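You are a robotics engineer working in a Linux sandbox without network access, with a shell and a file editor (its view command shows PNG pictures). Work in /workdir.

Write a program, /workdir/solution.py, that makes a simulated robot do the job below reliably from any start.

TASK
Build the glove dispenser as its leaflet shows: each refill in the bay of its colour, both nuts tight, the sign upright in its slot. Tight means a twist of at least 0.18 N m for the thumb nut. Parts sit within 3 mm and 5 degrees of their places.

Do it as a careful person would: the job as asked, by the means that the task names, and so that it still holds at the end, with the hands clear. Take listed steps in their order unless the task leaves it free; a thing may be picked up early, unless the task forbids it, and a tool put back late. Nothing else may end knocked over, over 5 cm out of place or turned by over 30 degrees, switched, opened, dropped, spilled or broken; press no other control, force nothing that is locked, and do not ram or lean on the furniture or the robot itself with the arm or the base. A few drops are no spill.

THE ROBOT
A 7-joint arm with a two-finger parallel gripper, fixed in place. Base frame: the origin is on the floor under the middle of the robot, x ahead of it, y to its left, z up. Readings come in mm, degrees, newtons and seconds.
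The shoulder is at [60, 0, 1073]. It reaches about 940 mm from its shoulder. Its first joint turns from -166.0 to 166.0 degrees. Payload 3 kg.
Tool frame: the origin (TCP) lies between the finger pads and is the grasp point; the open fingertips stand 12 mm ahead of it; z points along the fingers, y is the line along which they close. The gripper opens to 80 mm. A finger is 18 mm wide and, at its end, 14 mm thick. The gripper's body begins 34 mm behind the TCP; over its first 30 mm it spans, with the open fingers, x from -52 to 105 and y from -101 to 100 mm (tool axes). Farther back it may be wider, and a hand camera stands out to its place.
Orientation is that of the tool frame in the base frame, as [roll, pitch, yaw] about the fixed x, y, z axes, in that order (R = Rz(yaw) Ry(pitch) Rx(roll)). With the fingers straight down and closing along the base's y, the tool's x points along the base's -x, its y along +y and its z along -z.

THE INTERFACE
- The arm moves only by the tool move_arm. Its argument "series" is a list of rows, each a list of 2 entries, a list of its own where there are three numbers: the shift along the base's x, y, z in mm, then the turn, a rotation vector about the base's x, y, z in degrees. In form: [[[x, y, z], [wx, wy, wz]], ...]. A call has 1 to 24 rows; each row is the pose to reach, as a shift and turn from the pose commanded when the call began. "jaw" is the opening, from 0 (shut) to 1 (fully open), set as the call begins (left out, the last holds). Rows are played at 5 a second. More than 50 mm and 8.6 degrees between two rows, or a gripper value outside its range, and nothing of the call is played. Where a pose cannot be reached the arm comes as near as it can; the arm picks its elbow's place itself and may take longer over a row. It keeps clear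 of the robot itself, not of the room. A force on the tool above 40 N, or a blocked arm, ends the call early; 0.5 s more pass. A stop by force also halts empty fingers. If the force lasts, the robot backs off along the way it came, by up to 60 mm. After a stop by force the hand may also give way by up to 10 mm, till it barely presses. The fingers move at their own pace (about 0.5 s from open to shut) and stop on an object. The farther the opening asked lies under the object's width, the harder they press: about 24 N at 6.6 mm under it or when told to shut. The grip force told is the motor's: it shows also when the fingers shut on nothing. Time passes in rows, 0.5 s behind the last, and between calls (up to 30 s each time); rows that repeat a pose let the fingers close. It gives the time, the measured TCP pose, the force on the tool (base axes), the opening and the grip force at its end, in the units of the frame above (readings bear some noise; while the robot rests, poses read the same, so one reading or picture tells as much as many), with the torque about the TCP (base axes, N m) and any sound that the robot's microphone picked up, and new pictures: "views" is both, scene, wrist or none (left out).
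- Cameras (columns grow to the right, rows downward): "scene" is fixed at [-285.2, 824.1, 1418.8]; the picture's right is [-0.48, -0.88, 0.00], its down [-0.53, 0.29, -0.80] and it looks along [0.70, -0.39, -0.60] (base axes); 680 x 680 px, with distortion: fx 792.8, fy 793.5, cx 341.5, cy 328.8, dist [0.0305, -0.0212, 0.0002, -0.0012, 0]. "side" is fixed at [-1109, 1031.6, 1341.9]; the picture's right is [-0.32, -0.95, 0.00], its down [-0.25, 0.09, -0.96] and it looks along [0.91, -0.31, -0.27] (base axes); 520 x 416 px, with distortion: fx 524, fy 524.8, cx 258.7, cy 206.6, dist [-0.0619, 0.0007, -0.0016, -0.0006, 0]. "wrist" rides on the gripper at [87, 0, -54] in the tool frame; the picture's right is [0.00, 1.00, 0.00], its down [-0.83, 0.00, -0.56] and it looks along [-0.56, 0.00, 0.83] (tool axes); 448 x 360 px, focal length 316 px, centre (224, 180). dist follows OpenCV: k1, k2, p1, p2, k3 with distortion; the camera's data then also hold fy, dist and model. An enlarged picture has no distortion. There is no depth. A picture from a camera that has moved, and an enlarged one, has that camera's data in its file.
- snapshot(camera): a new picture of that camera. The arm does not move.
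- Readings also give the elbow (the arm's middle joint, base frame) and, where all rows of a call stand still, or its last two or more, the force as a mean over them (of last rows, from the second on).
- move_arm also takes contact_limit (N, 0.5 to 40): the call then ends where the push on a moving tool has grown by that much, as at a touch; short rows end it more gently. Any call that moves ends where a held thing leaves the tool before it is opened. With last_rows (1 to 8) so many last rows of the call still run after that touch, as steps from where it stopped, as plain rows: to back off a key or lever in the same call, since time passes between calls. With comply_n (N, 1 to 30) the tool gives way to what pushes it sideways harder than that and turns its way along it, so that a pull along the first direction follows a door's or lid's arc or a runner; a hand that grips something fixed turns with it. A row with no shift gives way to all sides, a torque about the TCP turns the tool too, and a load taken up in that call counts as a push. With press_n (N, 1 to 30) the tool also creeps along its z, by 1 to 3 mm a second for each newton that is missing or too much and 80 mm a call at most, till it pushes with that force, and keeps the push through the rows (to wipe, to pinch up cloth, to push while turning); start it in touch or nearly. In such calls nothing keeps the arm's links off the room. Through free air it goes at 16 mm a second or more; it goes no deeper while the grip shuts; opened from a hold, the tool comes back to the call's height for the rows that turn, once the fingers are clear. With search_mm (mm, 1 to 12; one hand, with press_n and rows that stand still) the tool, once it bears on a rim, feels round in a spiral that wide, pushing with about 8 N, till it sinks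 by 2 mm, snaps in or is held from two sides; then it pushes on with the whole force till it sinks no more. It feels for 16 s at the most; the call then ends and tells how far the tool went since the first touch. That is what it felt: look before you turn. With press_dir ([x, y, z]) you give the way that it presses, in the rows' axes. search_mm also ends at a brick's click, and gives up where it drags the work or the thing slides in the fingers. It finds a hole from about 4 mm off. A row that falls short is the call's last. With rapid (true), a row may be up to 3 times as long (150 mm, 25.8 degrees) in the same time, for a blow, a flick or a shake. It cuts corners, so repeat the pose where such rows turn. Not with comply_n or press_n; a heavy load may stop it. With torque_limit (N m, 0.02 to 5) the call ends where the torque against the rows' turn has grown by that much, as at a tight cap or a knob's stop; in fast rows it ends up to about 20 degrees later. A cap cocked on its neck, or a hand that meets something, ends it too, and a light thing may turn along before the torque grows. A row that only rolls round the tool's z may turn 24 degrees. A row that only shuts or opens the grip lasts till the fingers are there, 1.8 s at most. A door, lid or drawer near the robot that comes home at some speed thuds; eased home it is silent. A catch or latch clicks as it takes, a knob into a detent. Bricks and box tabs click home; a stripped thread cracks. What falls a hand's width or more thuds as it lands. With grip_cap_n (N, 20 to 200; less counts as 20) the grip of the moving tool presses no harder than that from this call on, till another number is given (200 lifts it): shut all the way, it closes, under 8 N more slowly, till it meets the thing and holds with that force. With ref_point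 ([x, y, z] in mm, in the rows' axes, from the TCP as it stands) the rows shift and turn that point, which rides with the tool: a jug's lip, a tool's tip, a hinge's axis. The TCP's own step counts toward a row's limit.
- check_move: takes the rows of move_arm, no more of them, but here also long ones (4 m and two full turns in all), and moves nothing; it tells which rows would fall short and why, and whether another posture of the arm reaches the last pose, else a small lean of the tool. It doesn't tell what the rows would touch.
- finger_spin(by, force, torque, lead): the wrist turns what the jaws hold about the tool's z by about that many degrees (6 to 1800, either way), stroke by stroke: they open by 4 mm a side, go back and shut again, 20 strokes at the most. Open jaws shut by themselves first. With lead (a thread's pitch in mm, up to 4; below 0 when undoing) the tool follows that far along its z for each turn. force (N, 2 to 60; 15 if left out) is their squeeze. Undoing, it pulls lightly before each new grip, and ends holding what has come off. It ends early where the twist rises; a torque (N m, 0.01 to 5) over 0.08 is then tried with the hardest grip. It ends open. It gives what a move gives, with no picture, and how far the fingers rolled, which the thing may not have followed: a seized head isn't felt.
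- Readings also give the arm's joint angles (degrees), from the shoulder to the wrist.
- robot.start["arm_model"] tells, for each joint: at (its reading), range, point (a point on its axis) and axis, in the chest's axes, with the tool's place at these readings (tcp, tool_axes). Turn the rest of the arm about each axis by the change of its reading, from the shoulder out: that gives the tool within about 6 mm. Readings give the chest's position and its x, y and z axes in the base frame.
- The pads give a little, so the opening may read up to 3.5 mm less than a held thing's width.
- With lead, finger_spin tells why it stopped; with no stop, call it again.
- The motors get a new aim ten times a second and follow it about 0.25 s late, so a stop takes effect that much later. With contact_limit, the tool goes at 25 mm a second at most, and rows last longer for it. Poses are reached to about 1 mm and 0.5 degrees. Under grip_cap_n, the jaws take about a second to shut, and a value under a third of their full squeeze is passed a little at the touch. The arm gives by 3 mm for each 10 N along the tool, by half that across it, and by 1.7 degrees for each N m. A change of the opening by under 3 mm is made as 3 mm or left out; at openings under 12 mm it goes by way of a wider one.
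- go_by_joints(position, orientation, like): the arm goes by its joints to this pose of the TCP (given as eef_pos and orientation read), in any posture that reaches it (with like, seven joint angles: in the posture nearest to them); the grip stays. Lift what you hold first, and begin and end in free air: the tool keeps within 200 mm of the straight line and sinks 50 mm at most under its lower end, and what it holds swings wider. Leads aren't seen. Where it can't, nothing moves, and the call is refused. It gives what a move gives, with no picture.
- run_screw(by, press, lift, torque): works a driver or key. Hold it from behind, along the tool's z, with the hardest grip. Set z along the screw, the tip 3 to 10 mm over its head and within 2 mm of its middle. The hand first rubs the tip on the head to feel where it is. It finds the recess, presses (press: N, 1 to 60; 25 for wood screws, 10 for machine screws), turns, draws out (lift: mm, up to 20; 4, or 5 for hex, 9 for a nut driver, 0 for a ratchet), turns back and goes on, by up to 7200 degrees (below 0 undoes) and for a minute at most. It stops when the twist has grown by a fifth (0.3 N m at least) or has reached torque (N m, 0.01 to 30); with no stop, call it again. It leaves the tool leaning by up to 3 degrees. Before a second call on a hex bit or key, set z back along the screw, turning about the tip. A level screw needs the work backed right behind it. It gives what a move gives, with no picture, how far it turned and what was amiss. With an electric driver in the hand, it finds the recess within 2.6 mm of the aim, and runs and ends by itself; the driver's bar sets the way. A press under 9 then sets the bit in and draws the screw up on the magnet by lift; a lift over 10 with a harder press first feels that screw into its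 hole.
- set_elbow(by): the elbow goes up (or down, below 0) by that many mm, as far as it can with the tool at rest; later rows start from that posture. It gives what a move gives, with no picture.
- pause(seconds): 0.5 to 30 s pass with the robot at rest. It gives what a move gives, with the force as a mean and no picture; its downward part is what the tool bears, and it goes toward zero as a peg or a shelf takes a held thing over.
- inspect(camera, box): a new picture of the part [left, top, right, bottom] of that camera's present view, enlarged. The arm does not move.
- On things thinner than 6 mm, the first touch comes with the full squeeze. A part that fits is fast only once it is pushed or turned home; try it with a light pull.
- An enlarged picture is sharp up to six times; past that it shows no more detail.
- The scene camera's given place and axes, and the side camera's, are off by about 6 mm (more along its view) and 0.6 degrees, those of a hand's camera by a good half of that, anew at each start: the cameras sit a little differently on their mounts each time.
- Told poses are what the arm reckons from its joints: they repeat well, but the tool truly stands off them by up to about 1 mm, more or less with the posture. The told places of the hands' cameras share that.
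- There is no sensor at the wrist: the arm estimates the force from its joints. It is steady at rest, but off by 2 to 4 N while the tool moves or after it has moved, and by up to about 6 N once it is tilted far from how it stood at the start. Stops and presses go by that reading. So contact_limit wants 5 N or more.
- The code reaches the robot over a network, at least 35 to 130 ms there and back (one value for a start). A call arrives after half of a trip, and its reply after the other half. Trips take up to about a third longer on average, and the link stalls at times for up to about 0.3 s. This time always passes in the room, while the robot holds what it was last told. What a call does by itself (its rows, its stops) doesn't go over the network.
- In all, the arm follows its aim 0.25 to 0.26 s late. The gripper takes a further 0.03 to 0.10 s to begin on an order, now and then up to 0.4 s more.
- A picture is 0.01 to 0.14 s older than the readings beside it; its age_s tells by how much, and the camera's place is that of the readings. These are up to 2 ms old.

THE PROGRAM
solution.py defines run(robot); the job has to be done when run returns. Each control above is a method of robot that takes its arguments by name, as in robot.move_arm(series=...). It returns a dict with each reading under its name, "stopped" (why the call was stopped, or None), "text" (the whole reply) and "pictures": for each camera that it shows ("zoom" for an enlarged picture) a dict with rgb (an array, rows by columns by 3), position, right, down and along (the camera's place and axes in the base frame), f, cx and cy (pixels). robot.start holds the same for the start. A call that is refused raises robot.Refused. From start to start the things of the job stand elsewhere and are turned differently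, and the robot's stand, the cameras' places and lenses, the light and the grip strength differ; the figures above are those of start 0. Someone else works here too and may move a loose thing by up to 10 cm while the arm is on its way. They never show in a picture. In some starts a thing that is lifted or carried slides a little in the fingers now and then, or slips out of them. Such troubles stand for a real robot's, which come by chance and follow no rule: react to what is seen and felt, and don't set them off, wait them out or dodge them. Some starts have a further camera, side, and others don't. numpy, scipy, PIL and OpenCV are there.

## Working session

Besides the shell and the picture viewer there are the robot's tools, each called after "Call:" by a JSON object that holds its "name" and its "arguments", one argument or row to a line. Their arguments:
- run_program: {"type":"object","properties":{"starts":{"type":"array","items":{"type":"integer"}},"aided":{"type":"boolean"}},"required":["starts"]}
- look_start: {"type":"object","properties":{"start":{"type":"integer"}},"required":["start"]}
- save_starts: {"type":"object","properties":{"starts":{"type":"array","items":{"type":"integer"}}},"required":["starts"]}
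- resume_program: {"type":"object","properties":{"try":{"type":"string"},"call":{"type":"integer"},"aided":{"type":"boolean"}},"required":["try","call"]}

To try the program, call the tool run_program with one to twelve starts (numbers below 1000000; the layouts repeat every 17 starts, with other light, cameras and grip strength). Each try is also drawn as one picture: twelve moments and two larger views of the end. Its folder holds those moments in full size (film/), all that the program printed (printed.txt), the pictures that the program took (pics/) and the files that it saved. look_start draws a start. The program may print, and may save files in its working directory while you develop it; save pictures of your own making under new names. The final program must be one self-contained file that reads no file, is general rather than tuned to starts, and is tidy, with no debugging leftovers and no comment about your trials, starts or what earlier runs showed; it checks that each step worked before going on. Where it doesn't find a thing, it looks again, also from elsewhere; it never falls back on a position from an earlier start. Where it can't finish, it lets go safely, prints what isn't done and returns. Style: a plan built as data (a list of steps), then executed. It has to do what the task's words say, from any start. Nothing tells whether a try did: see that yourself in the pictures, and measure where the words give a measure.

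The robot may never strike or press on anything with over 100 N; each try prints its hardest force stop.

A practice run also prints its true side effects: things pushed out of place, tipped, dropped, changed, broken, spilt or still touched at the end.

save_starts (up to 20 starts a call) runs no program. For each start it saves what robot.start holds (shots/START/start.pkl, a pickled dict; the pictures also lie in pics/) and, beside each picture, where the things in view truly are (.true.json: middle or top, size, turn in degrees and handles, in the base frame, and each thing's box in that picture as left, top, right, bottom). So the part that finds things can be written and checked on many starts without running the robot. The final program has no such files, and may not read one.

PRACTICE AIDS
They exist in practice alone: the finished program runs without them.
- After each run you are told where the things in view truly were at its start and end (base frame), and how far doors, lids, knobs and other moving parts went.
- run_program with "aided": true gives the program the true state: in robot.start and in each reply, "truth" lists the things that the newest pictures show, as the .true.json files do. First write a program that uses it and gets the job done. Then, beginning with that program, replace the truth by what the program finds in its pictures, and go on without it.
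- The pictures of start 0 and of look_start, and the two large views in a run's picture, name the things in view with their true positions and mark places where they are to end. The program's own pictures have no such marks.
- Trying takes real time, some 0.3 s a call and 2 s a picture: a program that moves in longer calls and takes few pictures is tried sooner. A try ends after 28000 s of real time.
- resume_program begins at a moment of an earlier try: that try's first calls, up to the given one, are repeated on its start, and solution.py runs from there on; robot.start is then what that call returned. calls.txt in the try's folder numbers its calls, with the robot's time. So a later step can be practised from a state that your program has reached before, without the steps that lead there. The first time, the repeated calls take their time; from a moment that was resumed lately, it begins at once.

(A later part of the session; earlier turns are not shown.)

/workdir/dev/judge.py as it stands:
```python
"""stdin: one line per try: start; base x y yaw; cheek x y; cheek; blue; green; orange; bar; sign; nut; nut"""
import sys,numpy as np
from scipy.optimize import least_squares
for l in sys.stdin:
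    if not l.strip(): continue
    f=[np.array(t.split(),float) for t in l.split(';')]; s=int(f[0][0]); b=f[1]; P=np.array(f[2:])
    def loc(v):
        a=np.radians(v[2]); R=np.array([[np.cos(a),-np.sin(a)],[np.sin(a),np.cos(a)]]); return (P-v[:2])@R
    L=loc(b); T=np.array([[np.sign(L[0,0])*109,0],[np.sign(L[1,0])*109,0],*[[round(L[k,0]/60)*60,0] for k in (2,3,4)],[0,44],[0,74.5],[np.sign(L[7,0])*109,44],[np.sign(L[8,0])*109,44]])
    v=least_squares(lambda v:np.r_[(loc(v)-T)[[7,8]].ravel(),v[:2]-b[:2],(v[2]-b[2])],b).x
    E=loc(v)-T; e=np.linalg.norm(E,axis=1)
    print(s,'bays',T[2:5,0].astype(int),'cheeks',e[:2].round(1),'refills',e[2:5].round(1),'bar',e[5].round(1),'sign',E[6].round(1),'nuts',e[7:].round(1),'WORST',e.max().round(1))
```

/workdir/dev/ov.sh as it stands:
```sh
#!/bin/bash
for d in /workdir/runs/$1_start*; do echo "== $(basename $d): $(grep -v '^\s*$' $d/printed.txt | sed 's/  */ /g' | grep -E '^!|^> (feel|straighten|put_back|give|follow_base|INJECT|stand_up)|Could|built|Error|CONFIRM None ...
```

Call:
{"name": "run_program", "arguments": {
  "starts": [162,163,164,165,166,167,168,169,170,171,172,173]
}}

```text
start 162: the program ran to its end; ended at 1082 s after 704 calls; force stops 0; side effects: none; picture: runs/052_start162/film.png
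truly, at the start (base frame, mm): dispenser base middle [338.0, 371.0, 774.0], turned 73.0 degrees; side cheek middle [91.0, 542.0, 760.0], turned -46.0 degrees; side cheek middle [147.0, 484.0, 760.0], turned -46.0 degrees; blue glove refill middle [185.0, 669.0, 760.0], turned -46.0 degrees; green glove refill middle [231.0, 622.0, 760.0], turned -46.0 degrees; orange glove refill middle [277.0, 575.0, 760.0], turned -46.0 degrees; keeper bar middle [515.0, 208.0, 729.0], turned 40.0 degrees; gloves sign middle [625.0, 178.0, 791.0], turned 40.0 degrees; thumb nut middle [526.0, 102.0, 731.0], turned -50.0 degrees; thumb nut middle [480.0, 63.0, 731.0], turned -50.0 degrees; refill tray middle [175.0, 567.0, 725.0], turned -46.0 degrees; packet of large gloves middle [119.0, 815.0, 723.0], its own corners [[105.0, 670.0, 721.0], [183.0, 755.0, 720.0], [58.0, 879.0, 720.0], [-25.0, 801.0, 726.0]], 75% lying open
truly, at the end (base frame, mm): dispenser base middle [337.0, 370.0, 774.0], turned 73.0 degrees; side cheek middle [305.0, 266.0, 768.0], turned -107.0 degrees; side cheek middle [370.0, 474.0, 768.0], turned -107.0 degrees; blue glove refill middle [319.0, 313.0, 768.0], turned -108.0 degrees; green glove refill middle [337.0, 371.0, 768.0], turned -107.0 degrees; orange glove refill middle [356.0, 428.0, 768.0], turned -107.0 degrees; keeper bar middle [295.0, 383.0, 810.0], turned 73.0 degrees; gloves sign middle [266.0, 392.0, 800.0], turned 73.0 degrees; thumb nut middle [328.0, 488.0, 822.0], turned -81.0 degrees; thumb nut middle [263.0, 280.0, 822.0], turned -94.0 degrees; refill tray middle [175.0, 567.0, 725.0], turned -46.0 degrees; packet of large gloves middle [119.0, 815.0, 723.0], its own corners [[105.0, 670.0, 721.0], [183.0, 755.0, 720.0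], [58.0, 879.0, 720.0], [-25.0, 801.0, 726.0]], 75% lying open
truly, parts that move: upper organiser drawer slides from 0 (shut) to 145 (open) mm: 0 at the start, 0 to 0 on the way, 0 at the end; lower organiser drawer slides from 0 (shut) to 145 (open) mm: 0 at the start, 0 to 0 on the way, 0 at the end

start 163: the program ran to its end; ended at 1236 s after 801 calls; force stops 0; side effects: none; picture: runs/052_start163/film.png
truly, at the start (base frame, mm): dispenser base middle [382.0, 492.0, 774.0], turned -157.0 degrees; side cheek middle [96.0, 637.0, 760.0], turned -47.0 degrees; side cheek middle [150.0, 578.0, 760.0], turned -47.0 degrees; blue glove refill middle [192.0, 762.0, 760.0], turned -47.0 degrees; green glove refill middle [237.0, 714.0, 760.0], turned -47.0 degrees; orange glove refill middle [282.0, 665.0, 760.0], turned -47.0 degrees; keeper bar middle [528.0, 294.0, 729.0], turned 28.0 degrees; gloves sign middle [628.0, 242.0, 791.0], turned 28.0 degrees; thumb nut middle [515.0, 189.0, 731.0], turned -62.0 degrees; thumb nut middle [462.0, 161.0, 731.0], turned -62.0 degrees
truly, at the end (base frame, mm): dispenser base middle [384.0, 492.0, 774.0], turned -156.0 degrees; side cheek middle [283.0, 448.0, 768.0], turned 24.0 degrees; side cheek middle [483.0, 536.0, 768.0], turned 23.0 degrees; blue glove refill middle [439.0, 516.0, 768.0], turned 24.0 degrees; green glove refill middle [384.0, 492.0, 768.0], turned 24.0 degrees; orange glove refill middle [328.0, 467.0, 768.0], turned 24.0 degrees; keeper bar middle [401.0, 452.0, 810.0], turned 24.0 degrees; gloves sign middle [415.0, 424.0, 799.0], turned -156.0 degrees; thumb nut middle [302.0, 407.0, 822.0], turned 62.0 degrees; thumb nut middle [501.0, 496.0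, 822.0], turned -67.0 degrees
truly, parts that move: upper organiser drawer slides from 0 (shut) to 145 (open) mm: 0 at the start, 0 to 0 on the way, 0 at the end; lower organiser drawer slides from 0 (shut) to 145 (open) mm: 0 at the start, 0 to 0 on the way, 0 at the end

start 164: the program ran to its end; ended at 1012 s after 667 calls; force stops 0; side effects: none; picture: runs/052_start164/film.png
truly, at the start (base frame, mm): dispenser base middle [318.0, 563.0, 774.0], turned -48.0 degrees; side cheek middle [6.0, 664.0, 760.0], turned -48.0 degrees; side cheek middle [59.0, 605.0, 760.0], turned -48.0 degrees; blue glove refill middle [104.0, 788.0, 760.0], turned -48.0 degrees; green glove refill middle [149.0, 739.0, 760.0], turned -48.0 degrees; orange glove refill middle [193.0, 690.0, 760.0], turned -48.0 degrees; keeper bar middle [479.0, 406.0, 729.0], turned 38.0 degrees; gloves sign middle [588.0, 374.0, 791.0], turned 38.0 degrees; thumb nut middle [487.0, 300.0, 731.0], turned -52.0 degrees; thumb nut middle [440.0, 263.0, 731.0], turned -52.0 degrees; dispenser fittings tray middle [509.0, 369.0, 729.0], turned -52.0 degrees; glove dispenser leaflet middle [685.0, 614.0, 853.0], turned -44.0 degrees; loose stack of plastic gloves middle [730.0, 238.0, 723.0], its own corners [[642.0, 245.0, 722.0], [734.0, 149.0, 723.0], [826.0, 255.0, 723.0], [719.0, 333.0, 722.0]], 100% lying open
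truly, at the end (base frame, mm): dispenser base middle [318.0, 561.0, 774.0], turned -49.0 degrees; side cheek middle [247.0, 644.0, 768.0], turned 131.0 degrees; side cheek middle [391.0, 479.0, 768.0], turned -49.0 degrees; blue glove refill middle [279.0, 607.0, 768.0], turned -49.0 degrees; green glove refill middle [318.0, 562.0, 768.0], turned -49.0 degrees; orange glove refill middle [358.0, 517.0, 768.0], turned -49.0 degrees; keeper bar middle [352.0, 590.0, 810.0], turned 131.0 degrees; gloves sign middle [375.0, 610.0, 799.0], turned 131.0 degrees; thumb nut middle [423.0, 508.0, 822.0], turned -74.0 degrees; thumb nut middle [280.0, 672.0, 822.0], turned 89.0 degrees; dispenser fittings tray middle [509.0, 368.0, 729.0], turned -52.0 degrees; glove dispenser leaflet middle [685.0, 614.0, 853.0], turned -44.0 degrees; loose stack of plastic gloves middle [730.0, 238.0, 723.0], its own corners [[642.0, 245.0, 722.0], [734.0, 149.0, 723.0], [826.0, 255.0, 723.0], [719.0, 333.0, 722.0]], 100% lying open
truly, parts that move: upper organiser drawer slides from 0 (shut) to 145 (open) mm: 0 at the start, 0 to 0 on the way, 0 at the end; lower organiser drawer slides from 0 (shut) to 145 (open) mm: 0 at the start, 0 to 0 on the way, 0 at the end

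start 165: the program ran to its end; ended at 1119 s after 715 calls; force stops 0; side effects: none; picture: runs/052_start165/film.png
truly, at the start (base frame, mm): dispenser base middle [297.0, 553.0, 774.0], turned -155.0 degrees; side cheek middle [16.0, 692.0, 760.0], turned -47.0 degrees; side cheek middle [71.0, 634.0, 760.0], turned -47.0 degrees; blue glove refill middle [111.0, 818.0, 760.0], turned -47.0 degrees; green glove refill middle [157.0, 770.0, 760.0], turned -47.0 degrees; orange glove refill middle [202.0, 722.0, 760.0], turned -47.0 degrees; keeper bar middle [423.0, 342.0, 729.0], turned 51.0 degrees; gloves sign middle [536.0, 334.0, 791.0], turned 51.0 degrees; thumb nut middle [454.0, 240.0, 731.0], turned -39.0 degrees; thumb nut middle [416.0, 193.0, 731.0], turned -39.0 degrees; refill tray middle [100.0, 716.0, 725.0], turned -47.0 degrees
truly, at the end (base frame, mm): dispenser base middle [298.0, 554.0, 774.0], turned -154.0 degrees; side cheek middle [396.0, 601.0, 768.0], turned 25.0 degrees; side cheek middle [199.0, 507.0, 768.0], turned 26.0 degrees; blue glove refill middle [352.0, 579.0, 768.0], turned 26.0 degrees; green glove refill middle [298.0, 553.0, 768.0], turned 25.0 degrees; orange glove refill middle [244.0, 528.0, 768.0], turned 26.0 degrees; keeper bar middle [316.0, 514.0, 810.0], turned -155.0 degrees; gloves sign middle [331.0, 487.0, 799.0], turned -154.0 degrees; thumb nut middle [219.0, 467.0, 822.0], turned 57.0 degrees; thumb nut middle [415.0, 562.0, 822.0], turned -51.0 degrees; refill tray middle [100.0, 716.0, 725.0], turned -47.0 degrees
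truly, parts that move: upper organiser drawer slides from 0 (shut) to 145 (open) mm: 0 at the start, 0 to 0 on the way, 0 at the end; lower organiser drawer slides from 0 (shut) to 145 (open) mm: 0 at the start, 0 to 0 on the way, 0 at the end

start 166: the program ran to its end; ended at 1323 s after 858 calls; force stops 1, the hardest at 40 N; side effects: none; picture: runs/052_start166/film.png
truly, at the start (base frame, mm): dispenser base middle [442.0, 470.0, 774.0], turned -49.0 degrees; side cheek middle [209.0, 657.0, 760.0], turned -41.0 degrees; side cheek middle [270.0, 605.0, 760.0], turned -41.0 degrees; blue glove refill middle [291.0, 792.0, 760.0], turned -41.0 degrees; green glove refill middle [341.0, 749.0, 760.0], turned -41.0 degrees; orange glove refill middle [391.0, 706.0, 760.0], turned -41.0 degrees; keeper bar middle [621.0, 326.0, 729.0], turned 48.0 degrees; gloves sign middle [733.0, 313.0, 791.0], turned 48.0 degrees; thumb nut middle [647.0, 223.0, 731.0], turned -42.0 degrees; thumb nut middle [607.0, 178.0, 731.0], turned -42.0 degrees; refill tray middle [290.0, 690.0, 725.0], turned -41.0 degrees
truly, at the end (base frame, mm): dispenser base middle [442.0, 470.0, 774.0], turned -49.0 degrees; side cheek middle [371.0, 553.0, 768.0], turned 131.0 degrees; side cheek middle [513.0, 389.0, 768.0], turned -48.0 degrees; blue glove refill middle [402.0, 516.0, 768.0], turned -49.0 degrees; green glove refill middle [442.0, 470.0, 768.0], turned -49.0 degrees; orange glove refill middle [482.0, 425.0, 768.0], turned -49.0 degrees; keeper bar middle [475.0, 500.0, 810.0], turned 131.0 degrees; gloves sign middle [498.0, 519.0, 800.0], turned 131.0 degrees; thumb nut middle [547.0, 417.0, 822.0], turned 176.0 degrees; thumb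 nut middle [403.0, 581.0, 822.0], turned 68.0 degrees; refill tray middle [290.0, 690.0, 725.0], turned -41.0 degrees
truly, parts that move: upper organiser drawer slides from 0 (shut) to 145 (open) mm: 0 at the start, 0 to 0 on the way, 0 at the end; lower organiser drawer slides from 0 (shut) to 145 (open) mm: 0 at the start, 0 to 0 on the way, 0 at the end

start 167: the program ran to its end; ended at 950 s after 648 calls; force stops 0; side effects: none; picture: runs/052_start167/film.png
truly, at the start (base frame, mm): dispenser base middle [421.0, 531.0, 774.0], turned -39.0 degrees; side cheek middle [126.0, 660.0, 760.0], turned -45.0 degrees; side cheek middle [183.0, 604.0, 760.0], turned -45.0 degrees; blue glove refill middle [218.0, 789.0, 760.0], turned -45.0 degrees; green glove refill middle [265.0, 742.0, 760.0], turned -45.0 degrees; orange glove refill middle [312.0, 696.0, 760.0], turned -45.0 degrees; keeper bar middle [571.0, 348.0, 729.0], turned 52.0 degrees; gloves sign middle [684.0, 342.0, 791.0], turned 52.0 degrees; thumb nut middle [603.0, 247.0, 731.0], turned -38.0 degrees; thumb nut middle [566.0, 200.0, 731.0], turned -38.0 degrees; refill tray middle [210.0, 687.0, 725.0], turned -45.0 degrees
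truly, at the end (base frame, mm): dispenser base middle [421.0, 530.0, 774.0], turned -39.0 degrees; side cheek middle [336.0, 599.0, 768.0], turned 141.0 degrees; side cheek middle [505.0, 461.0, 768.0], turned 142.0 degrees; blue glove refill middle [374.0, 568.0, 768.0], turned -39.0 degrees; green glove refill middle [421.0, 531.0, 768.0], turned -39.0 degrees; orange glove refill middle [467.0, 493.0, 768.0], turned 141.0 degrees; keeper bar middle [449.0, 565.0, 810.0], turned 141.0 degrees; gloves sign middle [468.0, 588.0, 799.0], turned 141.0 degrees; thumb nut middle [533.0, 496.0, 824.0], turned 167.0 degrees; thumb nut middle [363.0, 633.0, 822.0], turned -142.0 degrees; refill tray middle [210.0, 687.0, 725.0], turned -45.0 degrees
truly, parts that move: upper organiser drawer slides from 0 (shut) to 145 (open) mm: 0 at the start, 0 to 0 on the way, 0 at the end; lower organiser drawer slides from 0 (shut) to 145 (open) mm: 0 at the start, 0 to 0 on the way, 0 at the end

start 168: the program ran to its end; ended at 1193 s after 789 calls; force stops 0; side effects: none; picture: runs/052_start168/film.png
truly, at the start (base frame, mm): dispenser base middle [498.0, 463.0, 774.0], turned 24.0 degrees; side cheek middle [198.0, 562.0, 760.0], turned -44.0 degrees; side cheek middle [255.0, 507.0, 760.0], turned -44.0 degrees; blue glove refill middle [288.0, 693.0, 760.0], turned -44.0 degrees; green glove refill middle [335.0, 647.0, 760.0], turned -44.0 degrees; orange glove refill middle [383.0, 601.0, 760.0], turned -44.0 degrees; keeper bar middle [604.0, 257.0, 729.0], turned 55.0 degrees; gloves sign middle [718.0, 258.0, 791.0], turned 55.0 degrees; thumb nut middle [642.0, 158.0, 731.0], turned -35.0 degrees; thumb nut middle [608.0,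 109.0, 731.0], turned -35.0 degrees; refill tray middle [281.0, 591.0, 725.0], turned -44.0 degrees
truly, at the end (base frame, mm): dispenser base middle [499.0, 462.0, 774.0], turned 25.0 degrees; side cheek middle [400.0, 417.0, 768.0], turned 25.0 degrees; side cheek middle [598.0, 507.0, 768.0], turned 25.0 degrees; blue glove refill middle [445.0, 437.0, 768.0], turned 24.0 degrees; green glove refill middle [499.0, 462.0, 768.0], turned 25.0 degrees; orange glove refill middle [554.0, 487.0, 768.0], turned 25.0 degrees; keeper bar middle [481.0, 502.0, 810.0], turned 24.0 degrees; gloves sign middle [468.0, 530.0, 800.0], turned 25.0 degrees; thumb nut middle [579.0, 547.0, 822.0], turned -73.0 degrees; thumb nut middle [381.0, 457.0, 822.0], turned -165.0 degrees; refill tray middle [281.0, 591.0, 725.0], turned -44.0 degrees
truly, parts that move: upper organiser drawer slides from 0 (shut) to 145 (open) mm: 0 at the start, 0 to 0 on the way, 0 at the end; lower organiser drawer slides from 0 (shut) to 145 (open) mm: 0 at the start, 0 to 0 on the way, 0 at the end

start 169: the program ran to its end; ended at 1210 s after 744 calls; force stops 0; side effects: none; picture: runs/052_start169/film.png
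truly, at the start (base frame, mm): dispenser base middle [553.0, 375.0, 774.0], turned -48.0 degrees; side cheek middle [330.0, 586.0, 760.0], turned -47.0 degrees; side cheek middle [384.0, 527.0, 760.0], turned -47.0 degrees; blue glove refill middle [427.0, 711.0, 760.0], turned -47.0 degrees; green glove refill middle [471.0, 662.0, 760.0], turned -47.0 degrees; orange glove refill middle [516.0, 614.0, 760.0], turned -47.0 degrees; keeper bar middle [775.0, 248.0, 729.0], turned 27.0 degrees; gloves sign middle [875.0, 194.0, 791.0], turned 27.0 degrees; thumb nut middle [762.0, 143.0, 731.0], turned -63.0 degrees; thumb nut middle [708.0, 115.0, 731.0], turned -63.0 degrees
truly, at the end (base frame, mm): dispenser base middle [552.0, 373.0, 774.0], turned -48.0 degrees; side cheek middle [479.0, 455.0, 768.0], turned 132.0 degrees; side cheek middle [627.0, 293.0, 768.0], turned 133.0 degrees; blue glove refill middle [513.0, 418.0, 768.0], turned -47.0 degrees; green glove refill middle [553.0, 374.0, 768.0], turned -48.0 degrees; orange glove refill middle [593.0, 329.0, 768.0], turned -48.0 degrees; keeper bar middle [585.0, 403.0, 810.0], turned 132.0 degrees; gloves sign middle [608.0, 423.0, 799.0], turned 132.0 degrees; thumb nut middle [658.0, 322.0, 822.0], turned -107.0 degrees; thumb nut middle [511.0, 483.0, 822.0], turned -175.0 degrees
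truly, parts that move: upper organiser drawer slides from 0 (shut) to 145 (open) mm: 0 at the start, 0 to 0 on the way, 0 at the end; lower organiser drawer slides from 0 (shut) to 145 (open) mm: 0 at the start, 0 to 0 on the way, 0 at the end

start 170: the program ran to its end; ended at 1068 s after 692 calls; force stops 0; side effects: none; picture: runs/052_start170/film.png
truly, at the start (base frame, mm): dispenser base middle [435.0, 480.0, 774.0], turned -47.0 degrees; side cheek middle [195.0, 643.0, 760.0], turned -41.0 degrees; side cheek middle [255.0, 591.0, 760.0], turned -41.0 degrees; blue glove refill middle [277.0, 778.0, 760.0], turned -41.0 degrees; green glove refill middle [327.0, 735.0, 760.0], turned -41.0 degrees; orange glove refill middle [377.0, 692.0, 760.0], turned -41.0 degrees; keeper bar middle [622.0, 351.0, 729.0], turned 37.0 degrees; gloves sign middle [730.0, 315.0, 791.0], turned 37.0 degrees; thumb nut middle [626.0, 245.0, 731.0], turned -53.0 degrees; thumb nut middle [578.0, 209.0, 731.0], turned -53.0 degrees; dispenser fittings tray middle [651.0, 313.0, 729.0], turned -53.0 degrees
truly, at the end (base frame, mm): dispenser base middle [434.0, 479.0, 774.0], turned -47.0 degrees; side cheek middle [361.0, 559.0, 768.0], turned 133.0 degrees; side cheek middle [508.0, 399.0, 768.0], turned 133.0 degrees; blue glove refill middle [394.0, 523.0, 768.0], turned -47.0 degrees; green glove refill middle [434.0, 479.0, 768.0], turned -47.0 degrees; orange glove refill middle [475.0, 435.0, 768.0], turned -48.0 degrees; keeper bar middle [467.0, 509.0, 810.0], turned 133.0 degrees; gloves sign middle [489.0, 529.0, 800.0], turned 133.0 degrees; thumb nut middle [541.0, 429.0, 822.0], turned -93.0 degrees; thumb nut middle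 [393.0, 588.0, 822.0], turned 88.0 degrees; dispenser fittings tray middle [651.0, 313.0, 729.0], turned -53.0 degrees
truly, parts that move: upper organiser drawer slides from 0 (shut) to 145 (open) mm: 0 at the start, 0 to 0 on the way, 0 at the end; lower organiser drawer slides from 0 (shut) to 145 (open) mm: 0 at the start, 0 to 0 on the way, 0 at the end

start 171: the program ran to its end; ended at 1173 s after 784 calls; force stops 0; side effects: none; picture: runs/052_start171/film.png
truly, at the start (base frame, mm): dispenser base middle [266.0, 627.0, 774.0], turned 45.0 degrees; side cheek middle [-45.0, 710.0, 760.0], turned -47.0 degrees; side cheek middle [9.0, 651.0, 760.0], turned -47.0 degrees; blue glove refill middle [52.0, 834.0, 760.0], turned -47.0 degrees; green glove refill middle [97.0, 786.0, 760.0], turned -47.0 degrees; orange glove refill middle [141.0, 737.0, 760.0], turned -47.0 degrees; keeper bar middle [423.0, 500.0, 729.0], turned 39.0 degrees; gloves sign middle [532.0, 469.0, 791.0], turned 39.0 degrees; thumb nut middle [432.0, 394.0, 731.0], turned -51.0 degrees; thumb nut middle [386.0, 356.0, 731.0], turned -51.0 degrees; dispenser fittings tray middle [453.0, 463.0, 729.0], turned -51.0 degrees; loose stack of plastic gloves middle [659.0, 309.0, 723.0], its own corners [[571.0, 316.0, 722.0], [663.0, 220.0, 723.0], [755.0, 326.0, 723.0], [649.0, 404.0, 722.0]], 100% lying open
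truly, at the end (base frame, mm): dispenser base middle [267.0, 626.0, 774.0], turned 45.0 degrees; side cheek middle [190.0, 549.0, 768.0], turned 45.0 degrees; side cheek middle [345.0, 702.0, 768.0], turned 46.0 degrees; blue glove refill middle [225.0, 584.0, 768.0], turned 45.0 degrees; green glove refill middle [268.0, 626.0, 768.0], turned 45.0 degrees; orange glove refill middle [310.0, 669.0, 768.0], turned 45.0 degrees; keeper bar middle [236.0, 657.0, 810.0], turned 45.0 degrees; gloves sign middle [214.0, 679.0, 799.0], turned 45.0 degrees; thumb nut middle [313.0, 734.0, 822.0], turned 80.0 degrees; thumb nut middle [159.0, 580.0, 822.0], turned 166.0 degrees; dispenser fittings tray middle [453.0, 463.0, 729.0], turned -51.0 degrees; loose stack of plastic gloves middle [659.0, 309.0, 723.0], its own corners [[571.0, 316.0, 722.0], [663.0, 220.0, 723.0], [755.0, 326.0, 723.0], [649.0, 404.0, 722.0]], 100% lying open
truly, parts that move: upper organiser drawer slides from 0 (shut) to 145 (open) mm: 0 at the start, 0 to 0 on the way, 0 at the end; lower organiser drawer slides from 0 (shut) to 145 (open) mm: 0 at the start, 0 to 0 on the way, 0 at the end

start 172: the program ran to its end; ended at 1107 s after 760 calls; force stops 0; side effects: none; picture: runs/052_start172/film.png
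truly, at the start (base frame, mm): dispenser base middle [423.0, 446.0, 774.0], turned -46.0 degrees; side cheek middle [206.0, 652.0, 760.0], turned -46.0 degrees; side cheek middle [262.0, 594.0, 760.0], turned -46.0 degrees; blue glove refill middle [300.0, 779.0, 760.0], turned -46.0 degrees; green glove refill middle [346.0, 732.0, 760.0], turned -46.0 degrees; orange glove refill middle [392.0, 684.0, 760.0], turned -46.0 degrees; keeper bar middle [624.0, 339.0, 729.0], turned 54.0 degrees; gloves sign middle [737.0, 337.0, 791.0], turned 54.0 degrees; thumb nut middle [660.0, 239.0, 731.0], turned -36.0 degrees; thumb nut middle [625.0, 190.0, 731.0], turned -36.0 degrees
truly, at the end (base frame, mm): dispenser base middle [422.0, 446.0, 774.0], turned -46.0 degrees; side cheek middle [346.0, 524.0, 768.0], turned 134.0 degrees; side cheek middle [498.0, 367.0, 768.0], turned 134.0 degrees; blue glove refill middle [380.0, 489.0, 768.0], turned -46.0 degrees; green glove refill middle [422.0, 446.0, 768.0], turned -46.0 degrees; orange glove refill middle [463.0, 403.0, 768.0], turned -46.0 degrees; keeper bar middle [453.0, 476.0, 810.0], turned 134.0 degrees; gloves sign middle [476.0, 497.0, 799.0], turned 134.0 degrees; thumb nut middle [529.0, 398.0, 822.0], turned -91.0 degrees; thumb nut middle [377.0, 554.0, 822.0], turned -129.0 degrees
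truly, parts that move: upper organiser drawer slides from 0 (shut) to 145 (open) mm: 0 at the start, 0 to 0 on the way, 0 at the end; lower organiser drawer slides from 0 (shut) to 145 (open) mm: 0 at the start, 0 to 0 on the way, 0 at the end

start 173: the program ran to its end; ended at 1042 s after 697 calls; force stops 0; side effects: none; picture: runs/052_start173/film.png
truly, at the start (base frame, mm): dispenser base middle [435.0, 538.0, 774.0], turned 65.0 degrees; side cheek middle [122.0, 624.0, 760.0], turned -43.0 degrees; side cheek middle [180.0, 569.0, 760.0], turned -43.0 degrees; blue glove refill middle [210.0, 755.0, 760.0], turned -43.0 degrees; green glove refill middle [258.0, 710.0, 760.0], turned -43.0 degrees; orange glove refill middle [306.0, 664.0, 760.0], turned -43.0 degrees; keeper bar middle [599.0, 355.0, 729.0], turned 39.0 degrees; gloves sign middle [708.0, 325.0, 791.0], turned 39.0 degrees; thumb nut middle [608.0, 249.0, 731.0], turned -51.0 degrees; thumb nut middle [562.0, 211.0, 731.0], turned -51.0 degrees; refill tray middle [205.0, 653.0, 725.0], turned -43.0 degrees
truly, at the end (base frame, mm): dispenser base middle [432.0, 536.0, 774.0], turned 65.0 degrees; side cheek middle [386.0, 437.0, 768.0], turned -115.0 degrees; side cheek middle [478.0, 634.0, 768.0], turned -115.0 degrees; blue glove refill middle [408.0, 482.0, 768.0], turned 65.0 degrees; green glove refill middle [433.0, 537.0, 768.0], turned 65.0 degrees; orange glove refill middle [458.0, 591.0, 768.0], turned 65.0 degrees; keeper bar middle [392.0, 554.0, 810.0], turned 65.0 degrees; gloves sign middle [364.0, 568.0, 799.0], turned 65.0 degrees; thumb nut middle [438.0, 654.0, 822.0], turned -75.0 degrees; thumb nut middle [346.0, 456.0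, 822.0], turned -92.0 degrees; refill tray middle [205.0, 653.0, 725.0], turned -43.0 degrees
truly, parts that move: upper organiser drawer slides from 0 (shut) to 145 (open) mm: 0 at the start, 0 to 0 on the way, 0 at the end; lower organiser drawer slides from 0 (shut) to 145 (open) mm: 0 at the start, 0 to 0 on the way, 0 at the end
```

```bash
cd /workdir && dev/ov.sh 052 && grep -nE "HEIGHT|^> (tighten|run_down|stands_fast|follow_nut|fit)|SEAT thumb" runs/052_start167/printed.txt | tail -60
```

```text
== 052_start162: ! surround: the thumb nut is not where it was|The dispenser is built.|
== 052_start163: The dispenser is built.|
== 052_start164: The dispenser is built.|
== 052_start165: The dispenser is built.|
== 052_start166: > straighten|! take: stopped in row 5: the held thing left the tool|2 > stand_up cheek|STOP#305|! surround: the thumb nut is not where it was|The dispenser is built.|
== 052_start167: The dispenser is built.|
== 052_start168: ! surround: the green refill is not where it was|2 ! take: stopped in row 5: the held thing left the tool|The dispenser is built.|
== 052_start169: ! surround: the green refill is not where it was|! fit: the sign does not sit in its place|The dispenser is built.|
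== 052_start170: The dispenser is built.|
== 052_start171: The dispenser is built.|
== 052_start172: > straighten|> feel_round|! line_up: stopped in row 1: the held thing left the tool|The dispenser is built.|
== 052_start173: > straighten|> feel_round|The dispenser is built.|
54:> fit left cheek
117:> fit right cheek
176:> fit blue refill
246:> fit green refill
316:> fit orange refill
380:> fit keeper bar
439:> fit left thumb nut
493:> tighten left thumb nut
496:> follow_nut thumb nut
501: HEIGHT follow_nut 6.220257294981138
502:> run_down thumb nut
526:> follow_nut thumb nut
532: HEIGHT follow_nut 4.146888307637937
533:> run_down thumb nut
548:> follow_nut thumb nut
552: HEIGHT follow_nut 3.1175121790996627
553:> run_down thumb nut
579:> follow_nut thumb nut
583: HEIGHT follow_nut 0.4271795474978717
584:> stands_fast
595: HEIGHT stands_fast True
606: SEAT thumb nut [-0.06 -0.01  0.24  0.3  -0.09 -0.  ]
607:> fit right thumb nut
649:> tighten right thumb nut
652:> follow_nut thumb nut
658: HEIGHT follow_nut 4.878675852111769
659:> run_down thumb nut
682:> follow_nut thumb nut
692: HEIGHT follow_nut 2.7185754674139844
693:> run_down thumb nut
700:> follow_nut thumb nut
704: HEIGHT follow_nut 2.448579464558975
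705:> run_down thumb nut
723:> follow_nut thumb nut
727: HEIGHT follow_nut 0.44273333022510997
728:> stands_fast
739: HEIGHT stands_fast True
751: SEAT thumb nut [-0.06 -0.2   1.1   0.28 -0.27 -0.  ]
752:> fit sign
854: SEAT thumb nut [ 0.2   0.02  1.12 -0.01  0.13  0.  ]
856: SEAT thumb nut [ 0.19 -0.15  0.36  0.15 -0.29 -0.  ]
```

```bash
cd /workdir && python dev/judge.py <<'E'
162;337 370 73;305 266;370 474;319 313;337 371;356 428;295 383;266 392;328 488;263 280
163;384 492 -156;283 448;483 536;439 516;384 492;328 467;401 452;415 424;302 407;501 496
164;318 561 -49;247 644;391 479;279 607;318 562;358 517;352 590;375 610;423 508;280 672
165;298 554 -154;396 601;199 507;352 579;298 553;244 528;316 514;331 487;219 467;415 562
166;442 470 -49;371 553;513 389;402 516;442 470;482 425;475 500;498 519;547 417;403 581
167;421 530 -39;336 599;505 461;374 568;421 531;467 493;449 565;468 588;533 496;363 633
168;499 462 25;400 417;598 507;445 437;499 462;554 487;481 502;468 530;579 547;381 457
169;552 373 -48;479 455;627 293;513 418;553 374;593 329;585 403;608 423;658 322;511 483
170;434 479 -47;361 559;508 399;394 523;434 479;475 435;467 509;489 529;541 429;393 588
171;267 626 45;190 549;345 702;225 584;268 626;310 669;236 657;214 679;313 734;159 580
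172;422 446 -46;346 524;498 367;380 489;422 446;463 403;453 476;476 497;529 398;377 554
173;432 536 65;386 437;478 634;408 482;433 537;458 591;392 554;364 568;438 654;346 456
E
```

```text
162 bays [-60   0  60] cheeks [0.6 0.6] refills [0.5 0.5 0.8] bar 0.8 sign [-0.8 -0. ] nuts [0.3 0.4] WORST 0.8
163 bays [-60   0  60] cheeks [1.3 0.3] refills [0.6 0.4 1. ] bar 0.8 sign [-0.9  0.2] nuts [0.2 0.2] WORST 1.3
164 bays [-60   0  60] cheeks [0.9 1.2] refills [0.7 1.  1.2] bar 0.6 sign [0.4 0.5] nuts [0.2 0.3] WORST 1.2
165 bays [-60   0  60] cheeks [0.6 0.9] refills [1.2 1.1 0.2] bar 1.2 sign [-0.6  0.3] nuts [0.1 0.1] WORST 1.2
166 bays [-60   0  60] cheeks [1.4 1.3] refills [1.  0.1 0.5] bar 1.0 sign [ 0.1 -0. ] nuts [0.1 0.2] WORST 1.4
167 bays [-60   0  60] cheeks [0.6 0.9] refills [0.3 0.9 0.6] bar 1.0 sign [0.6 0.3] nuts [0.1 0.4] WORST 1.0
168 bays [-60   0  60] cheeks [0.7 0.4] refills [1.1 0.5 0.9] bar 0.8 sign [0.5 0. ] nuts [0.5 0.3] WORST 1.1
169 bays [-60   0  60] cheeks [1.6 1.7] refills [1.6 1.5 0.7] bar 0.7 sign [0.7 0.6] nuts [0.1 0.1] WORST 1.7
170 bays [-60   0  60] cheeks [0.8 0.7] refills [0.5 0.6 0.4] bar 0.4 sign [ 0.2 -0.3] nuts [0.2 0.7] WORST 0.8
171 bays [-60   0  60] cheeks [0.1 1.3] refills [0.6 0.9 0.8] bar 0.1 sign [-0.   0.6] nuts [0.1 0.1] WORST 1.3
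172 bays [-60   0  60] cheeks [0.5 0.5] refills [0.5 0.6 0.7] bar 0.3 sign [1.  0.3] nuts [0.2 0.4] WORST 1.1
173 bays [-60   0  60] cheeks [0.5 1.1] refills [1.4 1.3 0.8] bar 0.9 sign [0.1 0.5] nuts [0.3 0.1] WORST 1.4
```

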